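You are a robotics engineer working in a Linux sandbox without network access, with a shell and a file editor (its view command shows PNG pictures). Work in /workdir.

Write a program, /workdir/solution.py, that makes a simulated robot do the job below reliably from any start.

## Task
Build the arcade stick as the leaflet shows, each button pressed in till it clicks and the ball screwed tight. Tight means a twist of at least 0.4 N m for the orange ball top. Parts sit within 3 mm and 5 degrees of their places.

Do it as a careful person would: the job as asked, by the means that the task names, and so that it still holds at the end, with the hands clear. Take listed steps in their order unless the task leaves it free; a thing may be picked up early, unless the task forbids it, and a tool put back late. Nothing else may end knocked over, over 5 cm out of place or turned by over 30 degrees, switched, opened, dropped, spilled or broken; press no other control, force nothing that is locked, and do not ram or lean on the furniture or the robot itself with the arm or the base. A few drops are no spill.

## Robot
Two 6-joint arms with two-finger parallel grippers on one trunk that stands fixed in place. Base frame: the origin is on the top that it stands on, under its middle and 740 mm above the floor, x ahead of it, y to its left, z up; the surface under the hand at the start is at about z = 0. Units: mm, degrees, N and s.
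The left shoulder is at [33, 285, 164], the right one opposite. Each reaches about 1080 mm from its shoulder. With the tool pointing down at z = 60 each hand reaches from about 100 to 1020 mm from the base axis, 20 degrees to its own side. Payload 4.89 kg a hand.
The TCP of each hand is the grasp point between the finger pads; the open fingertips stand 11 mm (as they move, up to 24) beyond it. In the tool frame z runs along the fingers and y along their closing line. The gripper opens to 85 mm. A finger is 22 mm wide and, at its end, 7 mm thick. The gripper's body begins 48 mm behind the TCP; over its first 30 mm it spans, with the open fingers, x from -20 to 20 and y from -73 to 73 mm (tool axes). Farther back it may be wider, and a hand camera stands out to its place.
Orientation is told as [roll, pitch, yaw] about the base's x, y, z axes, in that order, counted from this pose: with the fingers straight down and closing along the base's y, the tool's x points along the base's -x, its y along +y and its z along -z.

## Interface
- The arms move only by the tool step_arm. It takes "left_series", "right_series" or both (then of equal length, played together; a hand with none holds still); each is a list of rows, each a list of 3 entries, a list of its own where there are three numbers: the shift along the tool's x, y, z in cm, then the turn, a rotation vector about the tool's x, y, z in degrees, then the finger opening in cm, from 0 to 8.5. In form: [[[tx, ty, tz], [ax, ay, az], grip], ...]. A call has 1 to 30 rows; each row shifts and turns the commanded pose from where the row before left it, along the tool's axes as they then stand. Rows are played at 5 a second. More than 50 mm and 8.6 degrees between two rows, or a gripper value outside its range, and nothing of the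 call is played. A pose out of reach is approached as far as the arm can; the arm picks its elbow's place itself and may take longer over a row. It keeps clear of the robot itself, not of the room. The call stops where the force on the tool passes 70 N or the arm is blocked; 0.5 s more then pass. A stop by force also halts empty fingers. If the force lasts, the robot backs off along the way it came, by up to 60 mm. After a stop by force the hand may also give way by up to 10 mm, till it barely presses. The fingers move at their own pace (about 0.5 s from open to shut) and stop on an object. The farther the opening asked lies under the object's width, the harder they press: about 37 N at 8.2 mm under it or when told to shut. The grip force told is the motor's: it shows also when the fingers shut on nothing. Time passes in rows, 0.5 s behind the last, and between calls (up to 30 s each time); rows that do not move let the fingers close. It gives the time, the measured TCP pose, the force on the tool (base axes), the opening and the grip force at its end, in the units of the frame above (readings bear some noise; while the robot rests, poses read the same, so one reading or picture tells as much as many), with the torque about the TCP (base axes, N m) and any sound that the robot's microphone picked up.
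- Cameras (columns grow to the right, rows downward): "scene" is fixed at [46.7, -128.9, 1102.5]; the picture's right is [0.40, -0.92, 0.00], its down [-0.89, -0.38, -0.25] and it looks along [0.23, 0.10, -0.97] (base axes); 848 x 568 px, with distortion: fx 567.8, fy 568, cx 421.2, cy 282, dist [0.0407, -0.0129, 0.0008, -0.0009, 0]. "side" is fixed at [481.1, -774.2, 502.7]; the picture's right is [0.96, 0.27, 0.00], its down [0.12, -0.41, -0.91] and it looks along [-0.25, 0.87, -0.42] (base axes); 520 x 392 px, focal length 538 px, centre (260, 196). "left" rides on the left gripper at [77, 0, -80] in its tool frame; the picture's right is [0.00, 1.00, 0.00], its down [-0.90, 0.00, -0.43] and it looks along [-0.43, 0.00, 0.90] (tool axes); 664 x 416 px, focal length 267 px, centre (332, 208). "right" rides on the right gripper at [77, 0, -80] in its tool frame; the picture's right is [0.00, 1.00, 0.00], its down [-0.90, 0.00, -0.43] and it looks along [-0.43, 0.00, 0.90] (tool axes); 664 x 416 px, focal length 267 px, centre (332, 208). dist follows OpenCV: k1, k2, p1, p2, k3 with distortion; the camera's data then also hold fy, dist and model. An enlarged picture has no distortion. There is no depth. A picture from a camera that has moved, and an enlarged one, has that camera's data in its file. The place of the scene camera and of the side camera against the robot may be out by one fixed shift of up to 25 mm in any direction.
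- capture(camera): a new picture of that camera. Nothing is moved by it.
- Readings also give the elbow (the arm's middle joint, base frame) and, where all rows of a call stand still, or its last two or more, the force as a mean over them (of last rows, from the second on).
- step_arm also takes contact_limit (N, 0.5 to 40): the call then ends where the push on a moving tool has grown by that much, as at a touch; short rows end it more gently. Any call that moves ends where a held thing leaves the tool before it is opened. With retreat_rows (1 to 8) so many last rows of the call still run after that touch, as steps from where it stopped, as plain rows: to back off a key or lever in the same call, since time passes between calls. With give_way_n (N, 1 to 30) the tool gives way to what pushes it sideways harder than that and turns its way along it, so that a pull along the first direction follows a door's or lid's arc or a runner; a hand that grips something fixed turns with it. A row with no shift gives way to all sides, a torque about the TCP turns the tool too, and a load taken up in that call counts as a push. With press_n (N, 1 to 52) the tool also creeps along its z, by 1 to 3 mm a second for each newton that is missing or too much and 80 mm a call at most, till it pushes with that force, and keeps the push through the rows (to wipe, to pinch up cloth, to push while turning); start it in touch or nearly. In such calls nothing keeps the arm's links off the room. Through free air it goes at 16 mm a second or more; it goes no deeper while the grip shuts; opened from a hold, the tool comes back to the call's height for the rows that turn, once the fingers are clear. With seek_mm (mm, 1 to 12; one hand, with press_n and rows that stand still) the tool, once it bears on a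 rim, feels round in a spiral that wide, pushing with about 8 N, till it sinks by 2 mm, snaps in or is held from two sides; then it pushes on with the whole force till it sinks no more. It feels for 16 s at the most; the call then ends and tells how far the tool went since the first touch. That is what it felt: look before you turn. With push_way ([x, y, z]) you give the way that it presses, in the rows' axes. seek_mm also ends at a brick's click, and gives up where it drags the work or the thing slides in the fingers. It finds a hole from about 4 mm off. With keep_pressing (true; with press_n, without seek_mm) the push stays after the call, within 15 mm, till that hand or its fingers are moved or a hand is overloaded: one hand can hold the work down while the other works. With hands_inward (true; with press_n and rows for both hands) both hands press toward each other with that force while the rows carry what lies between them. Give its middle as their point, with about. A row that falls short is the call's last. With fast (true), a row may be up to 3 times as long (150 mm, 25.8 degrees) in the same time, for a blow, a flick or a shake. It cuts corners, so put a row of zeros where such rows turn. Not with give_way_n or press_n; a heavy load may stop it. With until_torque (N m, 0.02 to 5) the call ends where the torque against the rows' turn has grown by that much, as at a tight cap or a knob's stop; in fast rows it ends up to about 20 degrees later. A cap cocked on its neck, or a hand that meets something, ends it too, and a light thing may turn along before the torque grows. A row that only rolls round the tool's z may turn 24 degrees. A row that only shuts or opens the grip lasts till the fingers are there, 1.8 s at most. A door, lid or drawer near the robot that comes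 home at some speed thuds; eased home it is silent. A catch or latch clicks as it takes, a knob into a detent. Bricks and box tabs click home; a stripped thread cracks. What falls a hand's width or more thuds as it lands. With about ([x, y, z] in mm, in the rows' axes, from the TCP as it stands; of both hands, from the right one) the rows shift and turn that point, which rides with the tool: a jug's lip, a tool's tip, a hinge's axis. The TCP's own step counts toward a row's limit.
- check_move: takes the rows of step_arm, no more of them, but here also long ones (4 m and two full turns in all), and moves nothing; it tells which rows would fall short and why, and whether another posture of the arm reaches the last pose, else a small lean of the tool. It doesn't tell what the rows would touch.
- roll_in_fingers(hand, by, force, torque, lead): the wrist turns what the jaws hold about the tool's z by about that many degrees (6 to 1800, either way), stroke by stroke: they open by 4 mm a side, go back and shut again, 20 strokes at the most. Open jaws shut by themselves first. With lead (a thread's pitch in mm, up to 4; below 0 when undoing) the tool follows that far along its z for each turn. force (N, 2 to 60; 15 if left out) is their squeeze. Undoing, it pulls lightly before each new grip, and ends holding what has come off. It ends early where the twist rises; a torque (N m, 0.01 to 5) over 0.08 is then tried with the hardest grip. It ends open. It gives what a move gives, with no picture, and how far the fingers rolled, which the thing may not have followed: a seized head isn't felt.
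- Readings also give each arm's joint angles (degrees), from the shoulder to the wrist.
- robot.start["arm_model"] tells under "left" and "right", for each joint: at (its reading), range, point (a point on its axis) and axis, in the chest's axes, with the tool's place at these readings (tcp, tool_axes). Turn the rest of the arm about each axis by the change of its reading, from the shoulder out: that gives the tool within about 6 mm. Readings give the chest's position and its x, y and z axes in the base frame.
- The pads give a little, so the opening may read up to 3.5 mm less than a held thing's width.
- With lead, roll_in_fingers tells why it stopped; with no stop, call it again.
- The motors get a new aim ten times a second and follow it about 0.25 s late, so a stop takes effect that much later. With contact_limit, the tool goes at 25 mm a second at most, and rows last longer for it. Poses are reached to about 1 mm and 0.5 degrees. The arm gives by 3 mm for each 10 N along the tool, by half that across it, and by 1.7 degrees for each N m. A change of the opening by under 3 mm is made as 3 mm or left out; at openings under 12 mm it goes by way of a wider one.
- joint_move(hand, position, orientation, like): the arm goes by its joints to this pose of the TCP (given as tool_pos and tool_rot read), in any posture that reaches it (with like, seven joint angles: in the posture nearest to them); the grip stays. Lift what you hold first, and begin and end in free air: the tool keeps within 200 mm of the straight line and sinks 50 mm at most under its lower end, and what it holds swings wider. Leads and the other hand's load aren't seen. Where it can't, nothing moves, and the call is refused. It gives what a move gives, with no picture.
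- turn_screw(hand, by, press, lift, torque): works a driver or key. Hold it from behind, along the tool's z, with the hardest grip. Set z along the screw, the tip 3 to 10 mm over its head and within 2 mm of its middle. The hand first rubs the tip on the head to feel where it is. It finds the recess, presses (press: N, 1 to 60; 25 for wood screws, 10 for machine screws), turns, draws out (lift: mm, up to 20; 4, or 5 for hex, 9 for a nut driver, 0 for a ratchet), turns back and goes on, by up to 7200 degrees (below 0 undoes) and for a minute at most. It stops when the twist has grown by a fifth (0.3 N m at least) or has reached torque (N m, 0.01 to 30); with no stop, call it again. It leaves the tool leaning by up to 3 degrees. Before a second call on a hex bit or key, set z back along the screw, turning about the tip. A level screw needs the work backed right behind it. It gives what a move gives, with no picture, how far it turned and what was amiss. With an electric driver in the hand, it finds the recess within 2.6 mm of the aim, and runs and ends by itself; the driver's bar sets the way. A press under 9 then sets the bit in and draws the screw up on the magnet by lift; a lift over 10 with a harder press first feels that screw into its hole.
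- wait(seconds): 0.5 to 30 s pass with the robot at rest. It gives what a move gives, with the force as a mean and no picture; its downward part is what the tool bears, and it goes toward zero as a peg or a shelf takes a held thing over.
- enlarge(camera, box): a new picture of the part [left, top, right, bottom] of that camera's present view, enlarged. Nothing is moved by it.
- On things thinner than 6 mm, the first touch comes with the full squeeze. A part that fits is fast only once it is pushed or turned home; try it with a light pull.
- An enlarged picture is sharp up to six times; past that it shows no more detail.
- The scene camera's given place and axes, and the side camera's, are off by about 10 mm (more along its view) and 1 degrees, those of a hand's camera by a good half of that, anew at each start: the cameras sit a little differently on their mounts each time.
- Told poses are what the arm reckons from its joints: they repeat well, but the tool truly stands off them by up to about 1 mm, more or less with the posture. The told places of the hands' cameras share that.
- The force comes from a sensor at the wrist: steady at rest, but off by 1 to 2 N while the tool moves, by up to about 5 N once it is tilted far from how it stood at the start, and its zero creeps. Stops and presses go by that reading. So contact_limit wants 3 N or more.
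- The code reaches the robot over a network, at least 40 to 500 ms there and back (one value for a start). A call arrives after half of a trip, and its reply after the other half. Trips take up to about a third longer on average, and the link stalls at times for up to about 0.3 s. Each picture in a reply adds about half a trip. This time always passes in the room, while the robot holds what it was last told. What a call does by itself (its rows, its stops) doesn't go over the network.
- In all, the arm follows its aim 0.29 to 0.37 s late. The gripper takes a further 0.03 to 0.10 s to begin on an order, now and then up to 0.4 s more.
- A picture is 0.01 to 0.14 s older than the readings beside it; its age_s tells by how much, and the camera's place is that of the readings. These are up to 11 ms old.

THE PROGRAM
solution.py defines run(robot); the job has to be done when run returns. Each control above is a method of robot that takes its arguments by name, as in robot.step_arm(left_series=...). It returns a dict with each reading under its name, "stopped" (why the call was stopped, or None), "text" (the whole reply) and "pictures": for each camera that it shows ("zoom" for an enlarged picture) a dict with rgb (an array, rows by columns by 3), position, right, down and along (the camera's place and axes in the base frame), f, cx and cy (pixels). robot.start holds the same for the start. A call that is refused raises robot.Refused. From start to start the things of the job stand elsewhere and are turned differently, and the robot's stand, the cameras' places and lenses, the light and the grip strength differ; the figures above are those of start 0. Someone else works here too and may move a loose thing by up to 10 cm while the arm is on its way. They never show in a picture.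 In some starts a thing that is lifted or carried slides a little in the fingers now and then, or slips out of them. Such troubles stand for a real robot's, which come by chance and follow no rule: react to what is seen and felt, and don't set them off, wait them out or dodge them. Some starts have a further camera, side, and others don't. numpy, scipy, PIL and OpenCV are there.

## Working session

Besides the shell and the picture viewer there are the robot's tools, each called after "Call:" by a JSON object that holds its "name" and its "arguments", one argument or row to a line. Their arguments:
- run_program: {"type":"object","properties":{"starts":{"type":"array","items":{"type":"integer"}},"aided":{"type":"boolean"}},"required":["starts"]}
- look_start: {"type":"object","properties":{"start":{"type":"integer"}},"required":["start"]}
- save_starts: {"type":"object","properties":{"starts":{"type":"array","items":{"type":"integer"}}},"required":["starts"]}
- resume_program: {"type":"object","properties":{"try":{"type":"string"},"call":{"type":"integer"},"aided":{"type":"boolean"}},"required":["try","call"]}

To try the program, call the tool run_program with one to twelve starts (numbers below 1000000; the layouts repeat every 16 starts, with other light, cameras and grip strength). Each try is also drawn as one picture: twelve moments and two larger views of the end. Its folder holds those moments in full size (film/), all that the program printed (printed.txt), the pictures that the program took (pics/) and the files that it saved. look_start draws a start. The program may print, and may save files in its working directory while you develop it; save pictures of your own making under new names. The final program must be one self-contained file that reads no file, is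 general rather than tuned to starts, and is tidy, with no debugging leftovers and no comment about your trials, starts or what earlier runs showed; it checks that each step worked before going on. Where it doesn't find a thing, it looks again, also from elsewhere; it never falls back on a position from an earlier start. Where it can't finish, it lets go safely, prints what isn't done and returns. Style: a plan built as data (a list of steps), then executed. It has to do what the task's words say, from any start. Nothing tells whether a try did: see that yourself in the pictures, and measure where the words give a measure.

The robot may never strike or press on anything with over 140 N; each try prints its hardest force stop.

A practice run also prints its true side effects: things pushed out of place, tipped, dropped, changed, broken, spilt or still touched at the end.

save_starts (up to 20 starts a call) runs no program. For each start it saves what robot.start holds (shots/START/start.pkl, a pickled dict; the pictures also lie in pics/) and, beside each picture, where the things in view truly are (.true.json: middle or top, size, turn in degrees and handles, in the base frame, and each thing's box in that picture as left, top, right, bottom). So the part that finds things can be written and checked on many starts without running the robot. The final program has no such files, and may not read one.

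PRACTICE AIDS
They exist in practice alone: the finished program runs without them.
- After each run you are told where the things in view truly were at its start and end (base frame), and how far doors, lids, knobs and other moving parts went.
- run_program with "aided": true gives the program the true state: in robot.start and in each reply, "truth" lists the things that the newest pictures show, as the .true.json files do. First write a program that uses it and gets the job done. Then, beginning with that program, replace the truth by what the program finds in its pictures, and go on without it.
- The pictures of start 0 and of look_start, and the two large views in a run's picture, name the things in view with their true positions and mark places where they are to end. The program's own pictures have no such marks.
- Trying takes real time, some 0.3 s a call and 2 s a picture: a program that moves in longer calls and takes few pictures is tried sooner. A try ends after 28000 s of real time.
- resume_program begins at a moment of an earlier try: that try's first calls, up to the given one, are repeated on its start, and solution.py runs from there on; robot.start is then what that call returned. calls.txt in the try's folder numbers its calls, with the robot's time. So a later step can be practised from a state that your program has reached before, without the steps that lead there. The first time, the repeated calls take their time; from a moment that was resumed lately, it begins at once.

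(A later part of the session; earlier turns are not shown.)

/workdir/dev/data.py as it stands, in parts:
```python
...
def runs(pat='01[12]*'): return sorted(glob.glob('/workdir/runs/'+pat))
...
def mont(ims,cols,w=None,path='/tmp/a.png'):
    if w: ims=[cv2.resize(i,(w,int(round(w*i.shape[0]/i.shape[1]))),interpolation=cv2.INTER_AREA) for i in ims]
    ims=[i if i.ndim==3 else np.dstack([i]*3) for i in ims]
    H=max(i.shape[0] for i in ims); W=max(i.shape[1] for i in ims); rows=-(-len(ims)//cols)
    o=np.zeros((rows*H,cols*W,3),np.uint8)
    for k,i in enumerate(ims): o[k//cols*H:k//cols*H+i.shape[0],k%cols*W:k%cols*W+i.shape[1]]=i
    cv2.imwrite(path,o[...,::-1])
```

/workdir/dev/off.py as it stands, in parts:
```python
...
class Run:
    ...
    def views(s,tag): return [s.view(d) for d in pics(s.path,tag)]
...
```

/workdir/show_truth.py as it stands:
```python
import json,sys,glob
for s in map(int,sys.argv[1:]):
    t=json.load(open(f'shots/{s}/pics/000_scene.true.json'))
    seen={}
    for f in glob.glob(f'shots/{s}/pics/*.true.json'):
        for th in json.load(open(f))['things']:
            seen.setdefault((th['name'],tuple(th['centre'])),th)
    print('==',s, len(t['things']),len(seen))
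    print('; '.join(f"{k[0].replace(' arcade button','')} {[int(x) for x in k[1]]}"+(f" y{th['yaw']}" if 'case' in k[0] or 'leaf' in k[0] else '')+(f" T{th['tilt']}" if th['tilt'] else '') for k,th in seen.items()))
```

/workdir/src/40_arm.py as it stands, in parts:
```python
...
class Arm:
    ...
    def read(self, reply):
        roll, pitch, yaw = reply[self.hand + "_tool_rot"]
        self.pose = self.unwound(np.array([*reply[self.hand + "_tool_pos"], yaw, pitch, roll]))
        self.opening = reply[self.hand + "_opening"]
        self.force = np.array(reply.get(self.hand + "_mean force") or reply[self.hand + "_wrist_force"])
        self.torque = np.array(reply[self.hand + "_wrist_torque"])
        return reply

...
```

```bash
cd /workdir && cat dev/hook.py dev/aided.py dev/data.py dev/off.py
```

```text
# ======================= dev harness
import builtins, json, pickle, time, traceback
np.set_printoptions(precision=1,suppress=True,linewidth=200)
def log(*a):
    with open('log.txt','a') as f: builtins.print(*a,file=f)
class Spy:
    def __init__(s,r):
        s.r=r; s.start=r.start; s.Refused=r.Refused; s.n=0; s.truth={}; s.tag=''; s.last=dict(r.start); s.npic=0; s.note(r.start)
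    def note(s,r):
        if r.get('truth'):
            s.seen=r['truth']
    def __getattr__(s,name):
        def f(**kw):
            r=getattr(s.r,name)(**kw); s.n+=1; s.note(r)
            h='left' if ('left_series' in kw or kw.get('hand')=='left' or kw.get('camera')=='left') else 'right'
            if r.get('time_s') is not None:
                s.last=r
                extra=[l[:300] for l in r['text'].split('\n') if not l.startswith(('left_','right_','chest','time_s','head','left joints','right joints'))]
                extra=['LIMIT' if 'changed by as much' in l else l for l in extra]
                ser=kw.get(h+'_series')
                log(' ',s.n,h[0],name[:4],len(ser) if ser else '',*[f'{k}={v}' for k,v in kw.items() if 'series' not in k and k!='hand'],'t',r['time_s'],r[h+'_tool_pos'],r[h+'_tool_rot'],'F',r[h+'_wrist_force'],'Tz',r[h+'_wrist_torque'][2],'op',r[h+'_opening'],r[h+'_finger_force'],*extra)
            elif name=='check_move' and 'fall short' in r['text']: log(' ',s.n,r['text'][:260])
            elif r.get('pictures'):
                P=dict(list(r['pictures'].values())[0]); P['rgb']=cv2.imencode('.png',P['rgb'])[1]
                pickle.dump(dict(P=P,tag=s.tag,hand=h,kw=kw,truth=r.get('truth'),pos=s.last[h+'_tool_pos'],rot=s.last[h+'_tool_rot'],opening=s.last[h+'_opening']),open(f'p{s.n:04d}.pkl','wb'))
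                log(' ',s.n,'pic',h[0],s.tag)
            return r
        return f
HOLES={'red':[(3,-12),(-40,-12)],'yellow':[(11,-53),(-32,-53)],'blue':[(11,-94),(-32,-94)]}
def zoom(R,arm,point,mm,tag):
    R.tag=tag
    T=axes_of(arm.pose); c=arm.pose[:3]+T@arm.told_camera; d=T.T@(np.array(point)-c)
    z=d@[-.43,0,.903]; u=332+266.8*d[1]/z; v=208+266.8*(d@[-.903,0,-.43])/z
    hh=max(35,266.8*mm/z); hw=hh*664/416
    u=np.clip(u,hw,664-hw); v=np.clip(v,hh,416-hh)
    return R.enlarge(camera=arm.hand,box=[int(u-hw),int(v-hh),int(u+hw),int(v+hh)])
def cap(R,arm,tag):
    R.tag=tag; return R.capture(camera=arm.hand)
def th(R,name,near=None):
    c=[t for t in R.seen if name in t['name']]
    if near is not None: c.sort(key=lambda t:np.linalg.norm(np.array(t['centre'][:2])-near[:2]))
    return c[0] if c else None
def settle(arm,goal):
    for i in range(3):
        arm.move(goal)
        if np.linalg.norm(arm.pose[:2]-goal[:2])<0.25: break
def run(robot):
    R=Spy(robot); room=Room(); M=Mover(R,room); right,left=M.arms
    try: body(R,room,M,right,left)
    except Exception: log(traceback.format_exc()); builtins.print('EXC')
def body(R,room,M,right,left):
    things=list(R.seen)
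    for a in M.arms: a.move(at_height(a.pose,max(a.pose[2],335)))
    M.take_turn(right)
    for y,p in ((-340,15),(-130,15),(80,15),(250,0)):
        M.go(right,pose_with([260,y,410],right.told_camera,90,p)); cap(R,right,'survey')
        for t in R.seen:
            if not any(t['name']==u['name'] and np.linalg.norm(np.subtract(t['centre'],u['centre']))<20 for u in things): things.append(t)
    room.leaflets=[]
    for t in things:
        if 'leaflet' in t['name']:
            p=np.array(t['centre'])-96*heading(t['yaw']+90); room.leaflets.append(Placed(p[0],p[1],t['yaw']+90))
        if 'stick case' in t['name']: room.case=Placed(*t['centre'][:2],t['yaw']+90)
    room.left_wall=room.case.y+555; room.far_wall=room.case.x+430
    def calib(arm):
        if arm.calibrated: return
        for yaw in (0,-70*arm.side,70*arm.side):
            M.go(arm,arm.unwound(pose_with(room.case.to_room([0,0,0])+[0,0,270]-25*heading(yaw),arm.told_camera,yaw,12))); cap(R,arm,'calib')
        arm.calibrated=True
    calib(right)
    steps=[(c+' arcade',h,33,12,30,PLATE) for c in HOLES for h in HOLES[c]]+[('white',(52,36),27,12,30,PLATE),('sleeve',LEVER,12,12,30,91),('washer',LEVER,38,-5,2,91),('ball',LEVER,35,6,33,91)]
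    tries=0
    while steps and tries<16:
        tries+=1
        name,hole,w,tip,H,top=st=steps.pop(0)
        log('STEP',name)
        t=[t for t in things if name in t['name']][0]; things.remove(t)
        if t['tilt']>10: log('tilted'); continue
        foot=np.array([*t['centre'][:2],t['foot_top_z'][0]])
        def plans(foot):
            out=[]
            for arm in M.arms:
                for yaw in range(-180,180,15):
                    g=arm.unwound(np.array([*foot[:2],foot[2]+tip+tip_reach(w),yaw,0,0]))
                    gap=M.gaps(arm,[g,raised(g,25),raised(g,50),at_height(g,150)],w+14).min()
                    out.append((min(gap,25)+3*(arm is M.active)+4*(arm is right)-abs(wrap(yaw))/60,gap,arm,g))
            return sorted(out,key=lambda o:-o[0])
        for sc,gap,arm,g in plans(foot)[:12]:
            M.take_turn(arm); calib(arm)
            arm.grip(w+14)
            rt=M.route(arm,at_height(g,150))
            if rt and arm.can_reach(rt+[g]): break
        else: log('NO GRASP'); continue
        log('gap',gap,arm.hand,g)
        look=pose_with(foot*[1,1,0]+[0,0,240],arm.told_camera,g[3],15)
        if M.gaps(arm,look)[0]>10 and M.route(arm,look) is not None:
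            M.go(arm,look); cap(R,arm,'look '+name); zoom(R,arm,foot+[0,0,H/2],40,'lookzoom '+name)
        M.go(arm,at_height(g,150))
        arm.move(raised(g,H-tip+15))
        zoom(R,arm,foot+[0,0,H/2],38,'pregrasp '+name)
        t=th(R,name,foot)
        if t is None or np.linalg.norm(t['centre'][:2]-foot[:2])>2:
            arm.move(at_height(g,250)); cap(R,arm,'moved '+name); t=th(R,name,foot)
            log('MOVED',name,foot,t and (t['centre'],t['tilt']))
            if t: things.insert(0,t); steps.insert(0,st)
            continue
        arm.move(g,mm=10,contact_limit=8)
        arm.grip(w-6)
        arm.move(at_height(g,150))
        inhand=np.array([0,0,tip_reach(w)+tip])
        pt=lambda:arm.pose[:3]+axes_of(arm.pose)@(inhand-[0,0,H/2])
        def rel():
            t=th(R,name,arm.pose)
            log('INHAND',name,t and (axes_of(arm.pose).T@(t['centre']-arm.pose[:3])-inhand+[0,0,H/2],t['tilt']),arm.opening)
            return t
        zoom(R,arm,pt(),30,'lifted '+name); rel()
        best=max(range(-90,91,30),key=lambda y:min(25,M.gaps(arm,arm.unwound(np.array([*room.case.to_room([*hole,0])[:2],150,y,0,0])))[0])-abs(y)/30)
        hov=arm.unwound(pose_with(room.case.to_room([*hole,top+14]),inhand,best))
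        try: M.go(arm,at_height(hov,150))
        except Trouble as e: log('TROUBLE',e,hov)
        arm.move(hov)
        cap(R,arm,'hover '+name); c=th(R,'stick case')
        if c and np.hypot(c['centre'][0]-room.case.x,c['centre'][1]-room.case.y)>3: log('MOVED case',c); return
        zoom(R,arm,pt(),30,'hoverzoom '+name); t=rel()
        if arm.opening<w-3:
            log('DROPPED',name); M.go(arm,at_height(hov,330)); cap(R,arm,'dropped '+name); t=th(R,name,arm.pose); log('DROPPED',[(t['centre'],t['tilt']) for t in R.seen if name in t['name']]); arm.grip(50); continue
        settle(arm,raised(hov,-11))
        end=at_height(hov,PLATE+4+tip_reach(w)) if name not in('sleeve','ball') else raised(hov,-14-(38 if name=='sleeve' else 8))
        r=arm.move(end,mm=5,contact_limit=4)
        if arm.pose[2]>end[2]+2:
            r=arm.hold_still(3,press_n=5,seek_mm=2.5)
        zoom(R,arm,pt(),30,'in '+name); rel()
        if name=='ball':
            for i in range(3):
                r=arm.read(R.roll_in_fingers(hand=arm.hand,by=1080,force=15,torque=0.55,lead=1.0))
                if 'twist' in r['text']: break
            arm.asked_opening=arm.opening
        else: arm.grip(w+7)
        here=arm.pose.copy()
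        if 'arcade' in name or 'white' in name:
            arm.move(at_height(here,PLATE+50)); arm.grip(0)
            arm.move(at_height(here,PLATE+28),mm=5,contact_limit=15)
        arm.move(at_height(here,160)); arm.grip(50)
        cap(R,arm,'after '+name); zoom(R,arm,room.case.to_room([*hole,PLATE+(10 if top==PLATE else 30)]),40,'afterzoom '+name)
        t=th(R,name,arm.pose); log('SEATED',name,t and (room.case.to_own(t['centre']),t['tilt']))
import pickle,glob,cv2,numpy as np,os
def load(f):
    d=pickle.load(open(f,'rb')); d['P']['rgb']=cv2.imdecode(d['P']['rgb'],1); d['f']=f; return d
_idx={}
def index(run):
    if run not in _idx:
        _idx[run]=[(f"{run}/p{int(l.split()[0]):04d}.pkl",' '.join(l.split()[3:])) for l in open(run+'/log.txt') if ' pic ' in l[:12]]
    return _idx[run]
def runs(pat='01[12]*'): return sorted(glob.glob('/workdir/runs/'+pat))
def pics(run,tag): return [load(f) for f,t in index(run) if t.startswith(tag)]
def mont(ims,cols,w=None,path='/tmp/a.png'):
    if w: ims=[cv2.resize(i,(w,int(round(w*i.shape[0]/i.shape[1]))),interpolation=cv2.INTER_AREA) for i in ims]
    ims=[i if i.ndim==3 else np.dstack([i]*3) for i in ims]
    H=max(i.shape[0] for i in ims); W=max(i.shape[1] for i in ims); rows=-(-len(ims)//cols)
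    o=np.zeros((rows*H,cols*W,3),np.uint8)
    for k,i in enumerate(ims): o[k//cols*H:k//cols*H+i.shape[0],k%cols*W:k%cols*W+i.shape[1]]=i
    cv2.imwrite(path,o[...,::-1])
# offline access to the sources + recorded pictures
import sys,glob; sys.path.insert(0,'/workdir/dev')
from data import *
exec(''.join(open(f).read() for f in sorted(glob.glob('/workdir/src/[0-5]*.py'))))
np.set_printoptions(precision=2,suppress=True,linewidth=200)
class Run:
    def __init__(s,path): s.path=path; s.name=path.split('_start')[1]; s.cams={'left':Camera(),'right':Camera()}
    def view(s,d):
        v=View(d['P'],s.cams[d['hand']],np.array([*d['pos'],*d['rot'][::-1]]),d['opening']); v.d=d; v.truth=d['truth'] or []; return v
    def views(s,tag): return [s.view(d) for d in pics(s.path,tag)]
def truth(v,name): return [t for t in v.truth if name in t['name']]
PAL={'wood':(120,90,40),'plate':(0,200,200),'black':(60,0,90),'red':(255,0,0),'orange':(255,130,0),'yellow':(255,255,0),'blue':(0,0,255),'white':(255,255,255)}
def classes(v):
    o=np.full(v.rgb.shape,100,np.uint8)
    for c in ('black','wood','plate','red','orange','yellow','blue','white'): o[v.mask(c)]=PAL[c]
    o[~v.free]=(v.rgb[~v.free]*[0.5,1,0.5]+[0,30,0]).clip(0,255)
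    return o
def calibrated(pat='01[12]*'):
    cal=pickle.load(open('/tmp/cal.pkl','rb')); R=[Run(r) for r in runs(pat)]
    for r in R:
        cams,c,L=cal[r.path]
        for k in cams: vars(r.cams[k]).update(cams[k])
        r.case=Placed(*c); r.leaflets=[Placed(*l) for l in L]
    return R
KINDS={'red':RED,'yellow':YELLOW,'blue':BLUE,'white':WHITE,'sleeve':SLEEVE,'washer':WASHER,'ball':BALL}
def true_part(v,n):
    ts=truth(v,n)
    if not ts: return None
    t=min(ts,key=lambda t:np.linalg.norm(v.project(t['centre'])-(332,208)))
    if np.linalg.norm(v.project(t['centre'])-(332,208))>130: return None
    p=Part(KINDS[n],np.array(t['centre'],float)-(UP*1.0 if n=='ball' else 0)); p.tilt=t['tilt']; return p
def draw(v,p,gam=0.7):
    im=np.ascontiguousarray((255*(v.rgb/255)**gam).astype(np.uint8))
    if p is None: return im
    pts,_=p.outline(v,p.axes); px=v.project(p.middle+pts@p.axes.T)
    for q,s in zip(px,v.shows(px)): cv2.circle(im,(int(round(q[0]*8)),int(round(q[1]*8))),10,(0,255,0) if s else (255,0,255),-1,cv2.LINE_AA,3)
    cv2.putText(im,'%.2f'%p.fit,(5,30),0,1,(255,255,255),2); return im
```

View /workdir/start0/pics/000_scene.png

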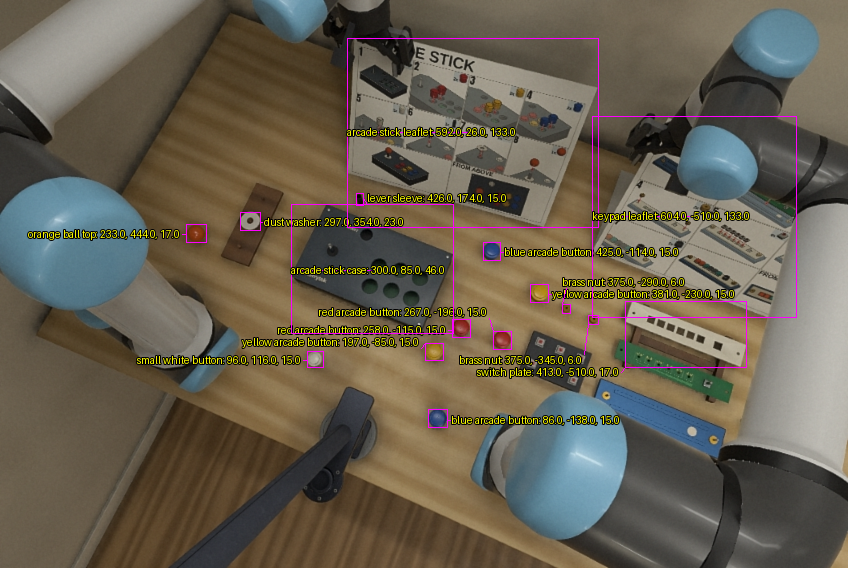

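```bash
cd /workdir && ls /tmp/*.py /tmp/*.pkl; cat /tmp/t7.py; cat /tmp/t1.py; cat dev/fake.py; cat sum.sh pr.sh; ls runs; python3 show_truth.py 0 9 2>/dev/null | head -60
```

```text
/tmp/bp.py
/tmp/cal.pkl
/tmp/col.py
/tmp/dbg.py
/tmp/k.py
/tmp/ov.py
/tmp/r.py
/tmp/t1.py
/tmp/t2.py
/tmp/t3.py
/tmp/t4.py
/tmp/t5.py
/tmp/t6.py
/tmp/t7.py
exec(open('/workdir/dev/off.py').read())
import json
R=calibrated()
for r in R:
    room=Room([np.array([60,-420,164.]),np.array([60,420,164.])]); room.case=r.case; room.leaflets=r.leaflets; room.left_wall=r.case.y+560; room.far_wall=r.case.x+435
    V=r.views('survey'); T=[t for v in V for t in v.truth]; o=[]
    for n,k in KINDS.items():
        s=room.sightings(k,V); lab=''
        for p in s:
            d=min([np.linalg.norm(p[:2]-t['centre'][:2]) for t in T if n in t['name']]+[999])
            lab+=('%d '%d) if d<15 else 'X(%d,%d) '%tuple(p[:2])
        o.append(n[:3]+':'+lab)
    print(r.name,*o)
exec(open('/workdir/dev/off.py').read())
R=[Run(r) for r in runs()]; out={}
for r in R:
    V=r.views('survey'); c=spot_case(V)
    C=r.views('calib'); cam=r.cams['right']
    c2,q=fit_case(C[:3]+V[1:3],c,(16,12,8,4,2,1.2,1.2),cam)
    L=spot_leaflets(V)
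    print(r.name,np.array([c2.x,c2.y,c2.yaw]),'q%.2f'%q,end=' ')
    if len(C)>3:
        c3,q=fit_case(C[3:6],c2,(16,12,8,4,2,1.2,1.2),r.cams['left']); print('left q%.2f'%q,end=' ')
    out[r.path]=({k:vars(c) for k,c in r.cams.items()},(c2.x,c2.y,c2.yaw),[(l.x,l.y,l.yaw) for l in L])
pickle.dump(out,open('/tmp/cal.pkl','wb'))
# offline kinematic stand-in, only for checking the planner
import sys,pickle,glob,json,os,copy
src=open('/workdir/solution.py').read()
os.makedirs('/tmp/fk',exist_ok=True); os.chdir('/tmp/fk')
exec(src)
class Fake:
    class Refused(Exception): pass
    def __init__(s,n):
        s.start=pickle.load(open(f'/workdir/shots/{n}/start.pkl','rb')); T={}
        for f in glob.glob(f'/workdir/shots/{n}/pics/*.true.json'):
            for t in json.load(open(f))['things']: T[t['name'],tuple(t['centre'])]=t
        s.T=list(T.values())
        nut=max((t for t in s.T if 'brass' in t['name']),key=lambda t:t['centre'][1],default=None)
        if not any('stick case' in t['name'] for t in s.T): s.T.append(dict(name='arcade stick case',centre=[nut['centre'][0]-75,nut['centre'][1]+375,46],yaw=-90))
        s.start['truth']=s.T; s.st={k:v for k,v in s.start.items() if k!='pictures'}; s.st['text']=''
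    def step_arm(s,**kw):
        for h in('left','right'):
            for t,a,g in kw.get(h+'_series',[]):
                r=s.st[h+'_tool_rot']; T=axes_of([0,0,0,*r[::-1]])
                s.st[h+'_tool_pos']=list(s.st[h+'_tool_pos']+T@np.array(t)*10)
                s.st[h+'_tool_rot']=list(Rotation.from_matrix(T@turned(a)@FINGERS_DOWN).as_euler('ZYX',degrees=True)[::-1]); s.st[h+'_opening']=g*10+(6 if g<3.3 else 0)
        return dict(s.st)
    def check_move(s,**kw): return dict(text='ok')
    def capture(s,**kw): return dict(text='',truth=s.T)
    enlarge=capture
    def roll_in_fingers(s,**kw): return dict(s.st,text='twist')
for n in map(int,sys.argv[1:]):
    open('log.txt','w').close(); t=time.time(); run(Fake(n))
    L=open('log.txt').read().split('\n')
    print(n,round(time.time()-t),' '.join((l.split()[2][0]+str(int(float(l.split()[1])))) if l.startswith('gap') else l if l.startswith(('NO','TROUB','Trouble','Trace','  File')) or 'Error' in l else '' for l in L).split())
for d in /workdir/runs/$1*; do echo $d $(grep -c snap $d/log.txt) snaps; grep -E "^(MOVED|DROPPED|TROUB|NO GR|Trace|tilted)" $d/log.txt | cut -c1-170; grep -E "fall short" $d/log.txt | cut -c1-260 | head -2; python3 - $d <<'PY'
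import re,sys
prev=None
for l in open(sys.argv[1]+'/log.txt'):
    if l.startswith('STEP'): prev=None
    m=re.match(r'INHAND (\w+).*\[(.*)\]\), (\d+)\) ([\d.]+)',l)
    if m:
        v=[float(x) for x in m[2].split(',')]
        if max(map(abs,v))>2 or int(m[3])>7: print('  inhand',m[1],v,m[3],m[4])
PY
done
d=$(ls -d /workdir/runs/* | tail -${1:-1} | head -1); echo $d; cat $d/log.txt | cut -c1-${2:-520}
002_start2
003_start2
004_start2
005_start2
006_start2
007_start2
008_start9
010_start1
011_start0
011_start1
011_start2
011_start3
012_start10
012_start13
012_start4
012_start5
012_start6
012_start7
012_start8
012_start9
== 0 16 16
lever sleeve [426, 174, 15]; dust washer [297, 354, 23]; small white button [96, 116, 15]; orange ball top [233, 444, 17]; red [258, -115, 15]; red [267, -196, 15]; yellow [381, -230, 15]; yellow [197, -85, 15]; blue [425, -114, 15]; blue [86, -138, 15]; arcade stick leaflet [592, 26, 133] y-84.0; keypad leaflet [604, -510, 133] y-90.0; brass nut [375, -290, 6]; brass nut [375, -345, 6]; switch plate [413, -510, 17]; arcade stick case [300, 85, 46] y-90.0
== 9 16 16
lever sleeve [176, 192, 15]; dust washer [302, 264, 23]; small white button [375, 158, 15]; orange ball top [448, 238, 17] T85; red [165, -176, 15]; red [440, 103, 15]; yellow [251, -219, 15]; yellow [98, -250, 15]; blue [332, -208, 15]; blue [90, -29, 15]; arcade stick leaflet [576, -8, 133] y-90.0; keypad leaflet [604, -610, 133] y-90.0; brass nut [375, -390, 6]; brass nut [375, -445, 6]; arcade stick case [300, -15, 46] y-90.0; peg board [302, 264, 13]
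```

```bash
cd /workdir && cat > /tmp/m1.py <<'E'
exec(open('/workdir/dev/off.py').read())
r=Run(runs('012_start9')[0])
ims=[v.rgb.astype(np.uint8) for v in r.views('survey')]+[v.rgb.astype(np.uint8) for t in ('look red','pregrasp red','hover red','hoverzoom red','in red','afterzoom red','pregrasp sleeve','hoverzoom sleeve') for v in r.views(t)[:1]]
mont(ims,3,w=600)
E
python3 /tmp/m1.py; head -c 5000 runs/012_start9/log.txt; cat /tmp/t3.py /tmp/t4.py /tmp/t5.py /tmp/t6.py
```

```text
  1 r step 1 t 1.0 [603.3, -356.3, 335.3] [0.0, 0.0, 0.0] F [-0.2, 0.5, -0.6] Tz -0.01 op 85.3 0.1
  2 l step 1 t 2.1 [544.7, 134.4, 335.1] [0.0, 0.0, 0.0] F [0.1, 0.2, 0.7] Tz -0.01 op 85.3 0.1
  4 l step 19 t 7.1 [119.9, 120.5, 689.7] [-0.2, -0.2, -10.1] F [-0.3, -0.6, 0.3] Tz -0.02 op 85.3 0.0
  6 r step 16 t 11.4 [258.5, -287.7, 312.0] [-0.1, 15.2, 89.9] F [-0.8, 1.0, 0.9] Tz 0.04 op 85.3 0.1
  7 pic r survey
  9 r step 9 t 14.8 [259.1, -76.8, 313.1] [0.1, 14.9, 90.0] F [-0.6, 0.6, 0.4] Tz 0.03 op 85.3 0.1
  10 pic r survey
  12 r step 8 t 18.1 [258.8, 132.6, 313.0] [0.1, 15.0, 90.0] F [-1.1, 0.8, 0.3] Tz 0.04 op 85.3 0.0
  13 pic r survey
  15 r step 8 t 21.3 [258.6, 325.6, 329.9] [-0.4, 0.2, 89.9] F [-0.3, -0.8, 0.3] Tz 0.01 op 85.3 0.1
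  16 pic r survey
  18 r step 19 t 26.6 [332.2, -13.1, 173.2] [0.3, 12.3, 0.5] F [-0.3, 0.5, 0.0] Tz 0.04 op 85.3 0.0
  19 pic r calib
  21 r step 11 t 30.4 [310.7, 15.9, 175.6] [0.1, 12.2, 70.0] F [-0.3, 0.6, 0.3] Tz 0.01 op 85.3 0.1
  22 pic r calib
  24 r step 20 t 36.0 [311.5, -45.0, 175.3] [0.0, 12.1, -70.2] F [0.7, 0.0, -0.7] Tz 0.03 op 85.3 0.1
  25 pic r calib
STEP red arcade
  26 r step 1 t 38.0 [311.5, -44.9, 175.2] [0.0, 12.1, -70.1] F [0.8, -0.4, -0.8] Tz 0.03 op 47.3 0.0
gap 25.35363648124845 right [ 165.  -176.    35.2    0.     0.     0. ]
  31 r step 12 t 42.4 [216.7, -175.7, 142.1] [-0.2, 15.0, -0.2] F [-0.4, 0.0, -0.8] Tz 0.03 op 47.3 0.0
  32 pic r look red arcade
  33 pic r lookzoom red arcade
  35 r step 4 t 45.3 [165.9, -176.2, 149.3] [0.4, -0.2, -0.2] F [0.8, 0.1, -0.2] Tz 0.01 op 47.3 0.1
  36 r step 3 t 46.8 [164.6, -175.4, 68.8] [-0.2, -0.1, 0.3] F [0.2, 0.3, 0.8] Tz 0.02 op 47.3 0.0
  37 pic r pregrasp red arcade
  38 r step 4 contact_limit=8 t 49.4 [164.6, -176.2, 35.1] [-0.2, -0.1, -0.1] F [0.2, -0.2, 0.6] Tz 0.01 op 47.3 0.0
  39 r step 1 t 51.3 [164.7, -176.2, 35.4] [-0.1, -0.1, -0.2] F [0.0, 0.0, 1.1] Tz 0.02 op 32.8 16.9
  40 r step 4 t 53.2 [165.3, -176.8, 149.8] [0.1, 0.2, 0.3] F [0.2, -0.1, -0.3] Tz 0.01 op 32.8 17.5
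  41 pic r lifted red arcade
INHAND red arcade (array([ 0.2, -0.2,  0.6]), 0) 32.8
  43 r step 8 t 56.4 [303.5, -26.5, 149.5] [0.1, -0.1, -0.2] F [0.1, -0.6, 0.0] Tz 0.0 op 32.8 16.8
  44 r step 2 t 57.7 [302.9, -27.4, 101.0] [0.1, -0.1, -0.2] F [-0.3, -0.1, 0.4] Tz 0.02 op 32.8 16.3
  45 pic r hover red arcade
  46 pic r hoverzoom red arcade
INHAND red arcade (array([-0.1, -0.6, -0.2]), 0) 32.8
  47 r step 1 t 59.9 [303.3, -27.5, 90.6] [0.1, 0.4, 0.3] F [0.4, 0.2, 0.2] Tz 0.02 op 32.8 16.5
  48 r step 1 t 61.0 [303.0, -26.3, 89.4] [-0.4, -0.1, -0.2] F [0.3, 0.0, 0.2] Tz 0.02 op 32.8 16.3
  49 r step 1 t 62.1 [302.9, -27.6, 90.5] [0.1, -0.1, 0.3] F [0.6, -0.1, -0.1] Tz -0.01 op 32.8 16.7
  50 r step 3 contact_limit=4 t 63.6 [302.9, -26.8, 78.8] [0.1, -0.1, -0.2] F [0.0, -0.2, 0.4] Tz 0.02 op 32.8 16.9
  51 pic r in red arcade
INHAND red arcade (array([-0.1, -0.2, -0.4]), 0) 32.8
  52 r step 1 t 65.3 [303.0, -26.8, 79.0] [0.1, -0.1, -0.2] F [0.1, -0.1, 0.5] Tz 0.02 op 39.5 0.1
  53 r step 1 t 66.3 [302.8, -26.7, 102.8] [0.1, -0.1, -0.2] F [0.1, 0.2, 0.2] Tz -0.01 op 39.5 0.0
  54 r step 1 t 67.7 [302.8, -26.7, 102.5] [0.1, -0.1, -0.2] F [0.2, 0.4, -0.1] Tz -0.02 op 0.0 23.7
  55 r step 5 contact_limit=15 t 69.9 [302.9, -26.8, 83.8] [0.1, -0.1, -0.2] F [0.3, 0.3, 1.6] Tz 0.01 op 0.0 18.8 heard: snap LIMIT
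  56 r step 3 t 71.5 [303.7, -27.2, 160.1] [0.1, -0.1, -0.2] F [0.6, 0.4, -0.1] Tz -0.02 op 0.0 23.5
  57 r step 1 t 73.0 [303.8, -27.0, 160.0] [0.1, -0.1, -0.2] F [0.5, 0.5, -0.1] Tz -0.02 op 50.4 0.1
  58 pic r after red arcade
  59 pic r afterzoom red arcade
SEATED red arcade (array([  3., -12.,  45.]), 0)
STEP red arcade
  60 r step 1 t 75.5 [303.8, -27.0, 159.9] [0.1, -0.1, -0.2] F [0.4, 0.4, -0.1] Tz -0.01 op 47.6 0.1
gap 25.35363648124845 right [440.  103.   35.2   0.    0.    0. ]
  65 r step 9 t 79.5 [491.8, 104.3, 141.8] [-0.1, 15.2, 0.0] F [-0.1, 0.8, -0.3] Tz 0.06 op 47.6 0.1
  66 pic r look red arcade
  67 pic r lookzoom red arcade
  69 r step 4 t 82.3 [440.4, 102.5, 150.7] [0.0, -0.2, -0.1] F [1.2, 0.7, -0.3] Tz -0.01 op 47.6 0.1
  70 r step 3 t 83.8 [439.8, 103.9, 67.7] [-0.1, -0.1, 0.0] F [0.1, 0.0, 0.4] Tz 0.02 op 47.6 0.0
  71 pic r pregrasp red arcade
  72 r step 4 contact_limit=8 t 86.4 [439.3, 103.3, 35.4] [-0.1, -0.1, 0.0] F [0.1, 0.4, 0.4] Tz 0.01 op 47.6 0.1
  73 r step 1 t 88.3 [439.2, 103.4, 35.5] [-0.1, 0.0, 0.0] F [0.6, 0.7, 0.7] Tz 0.01 op 32.8 17.0
  74 r step 4 t 90.0 [440.8, 102.3, 150.2] [0.1, 0.3, 0.0] F [-0.1, 0.5, 0.1] Tz -0.01 op 32.8 17.4
  75 pic r lifted red arcade
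INHAND red arcade (array([-0.3,  0.7,  0. ]), 1) 32.8
  77 r step 9 t 93.3 [260.6, -27.6, 149.2] [0.0, 0.1, 0.0] F [0.5, 0.4, 0.3] Tz -0.01 op 32.8 17.0
  78 r step 2 t 94.6 [259.9, -27.3, 100.9] [0.2, -0.3, 0.0] F [0.4, 0.2, 0.8] Tz 0.03 op 32.8 16.3
  79 pic r hover red arcade
  80 pic r hoverzoom red arcade
INHAND red arcade (array([ 0. ,  0.2, -0.3]), 1) 32.8
  81 r step 1 t 96.5 [260.2, -26.7, 90.0] [-0.2, 0.3, 0.0] exec(open('/workdir/dev/off.py').read())
R=calibrated()
for r in R:
    cam=r.cams['right']
    VV=r.views('calib')[:3]+r.views('survey')[1:3]+[v for v in r.views('hover red')+r.views('after red') if v.camera is cam]
    def place(x,view,p):
        c=Placed(*x[:3]); s=float(np.median(view.scale(c.to_room(p))))
        p=p+np.sign(p)*(np.abs(p)>[79.9,134.9,99])*[x[9],x[10],0]
        return view.project(c.to_room(p),x[3:9]),s
    x,q=fit_edges(VV,lambda x,view:case_edges(Placed(*x[:3]),view),place,[r.case.x,r.case.y,r.case.yaw,*cam.mount,0,0],[10,10,5,5,5,10,1,1,1,2,2],CASE_WEIGHTS,(4,2,1.2,1.2))
    print(r.name,x[3:9]-cam.mount,x[9:],'%.2f'%q)
print([t for t in VV[0].truth if 'case' in t['name'] or 'washer' in t['name'] or 'peg' in t['name']])
exec(open('/workdir/dev/off.py').read())
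import time
R=calibrated(); ims=[]
from collections import defaultdict
S=defaultdict(list); t=time.time(); n_=0
for r in R:
    for n in KINDS:
        for a in r.views('lookzoom '+n)[:2]:
            b=[load(f) for f,t in index(r.path) if f>a.d['f'] and t.startswith('pregrasp')][0]; b=r.view(b)
            p=true_part(a,n); p2=true_part(b,n)
            if p is None or p2 is None or np.linalg.norm(p.middle-p2.middle)>2 or p.tilt>5: continue
            f=p.fitted([a,b],(5,3,1.5,1)); g=p.fitted([b],(5,3,1.5,1),(6,6,.01)); h=p.fitted([a],(5,3,1.5,1),(6,6,.01));k=p.fitted([b],(5,3,1.5,1))
            S[n].append([*(f.middle-p.middle),f.fit,*(g.middle-h.middle)[:2],g.fit,h.fit,k.middle[2]-p.middle[2]])
            if r is R[1]: ims.append(draw(b,g))
for n in S: print(n,len(S[n]),np.mean(S[n],axis=0),np.std(S[n],axis=0),np.min(S[n],axis=0)[[3,6,7]])
print(time.time()-t)
mont([i[20:400,130:530] for i in ims[::1]],5,320)
exec(open('/workdir/dev/off.py').read())
from scipy.optimize import minimize
R=calibrated()
def resid(p,v):
    pts,n=p.outline(v,p.axes); px=v.project(p.middle+pts@p.axes.T); s=v.shows(px); sc=v.scale(p.middle)
    o,c=v.edges(px[s],n[s],max(2.5,1.0*sc),CONTRASTS[p.kind.colour]); return pts[s],o/sc
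for n in ('red','white'):
    from collections import defaultdict
    S=defaultdict(list)
    for r in R:
        for b in r.views('pregrasp '+n)[:1]+r.views('lookzoom '+n)[:1]:
            p=true_part(b,n)
            if p is None or p.tilt>5: continue
            if n=='ball': p.middle[2]=15.5
            g=p.fitted([b],(3,1.5,1),(6,6,.01))
            if g.fit<0.8: continue
            pts,o=resid(g,b); T=axes_of(b.pose); d=(pts@g.axes.T)@T
            for q,dd,oo in zip(pts,d,o):
                side='near' if dd[0]>abs(dd[1]) else 'far' if -dd[0]>abs(dd[1]) else 'side'
                S[b.d['tag'][:3],side,int(round(q[2]/3)*3) if n!='ball' else 0].append(oo)
    print(n,' '.join(f"{k[0]}/{k[1]}/{k[2]}:{np.median(v):.2f}" for k,v in sorted(S.items()) if len(v)>25))
ims=[]
for r in R:
    if not r.views('lookzoom sleeve'): continue
    a=r.views('lookzoom sleeve')[0]; p=true_part(a,'sleeve')
    if p: g=p.fitted([a],(5,3,1.5,1),(6,6,.01)); c=a.project(p.middle).astype(int); ims.append(draw(a,g)[c[1]-60:c[1]+60,c[0]-60:c[0]+60])
mont(ims,6,200)
exec(open('/workdir/dev/off.py').read())
R=calibrated(); ims=[]
from collections import defaultdict
S=defaultdict(list)
D={'red':(33,12,15),'yellow':(33,12,15),'blue':(33,12,15),'white':(27,12,15),'sleeve':(12,12,15),'washer':(38,-5,1),'ball':(35,6,15.5)}
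for r in R:
    for n in KINDS:
        for a in r.views('lifted '+n):
            b=r.view([load(f) for f,t in index(r.path) if f>a.d['f'] and t.startswith('hoverzoom')][0])
            w,tip,h=D[n]; nom=np.array([0,0,tip_reach(w)+tip-h]); o=[]
            for v in (a,b):
                T=axes_of(v.pose)
                p=max((Part(KINDS[n],v.pose[:3]+T@(nom+[0,0,dz])).fitted([v],(3,1.5,1),(1.5,1.5,4),4) for dz in (0,5)),key=lambda p:p.fit)
                t=true_part(v,n); m=T.T@(p.middle-v.pose[:3])-nom
                o.append([*m,angle_between(p.axis,UP),p.fit,*((T.T@(p.middle-t.middle))[[0,2]] if t else [0,0]),t.tilt if t else 0])
                if p.fit<0.75 or (r is R[1] and v is b and n in('white','sleeve','washer','ball')): ims.append(draw(v,p)[:,100:564])
            S[n].append(o)
for n in S:
    a=np.array(S[n]); print(n,len(a),'mean',a.mean(axis=(0,1)),'sd',a.std(axis=(0,1)),'diff',(a[:,0,:3]-a[:,1,:3]).std(axis=0),'min',a[:,:,4].min(axis=0))
mont(ims[:15],5,300)
```

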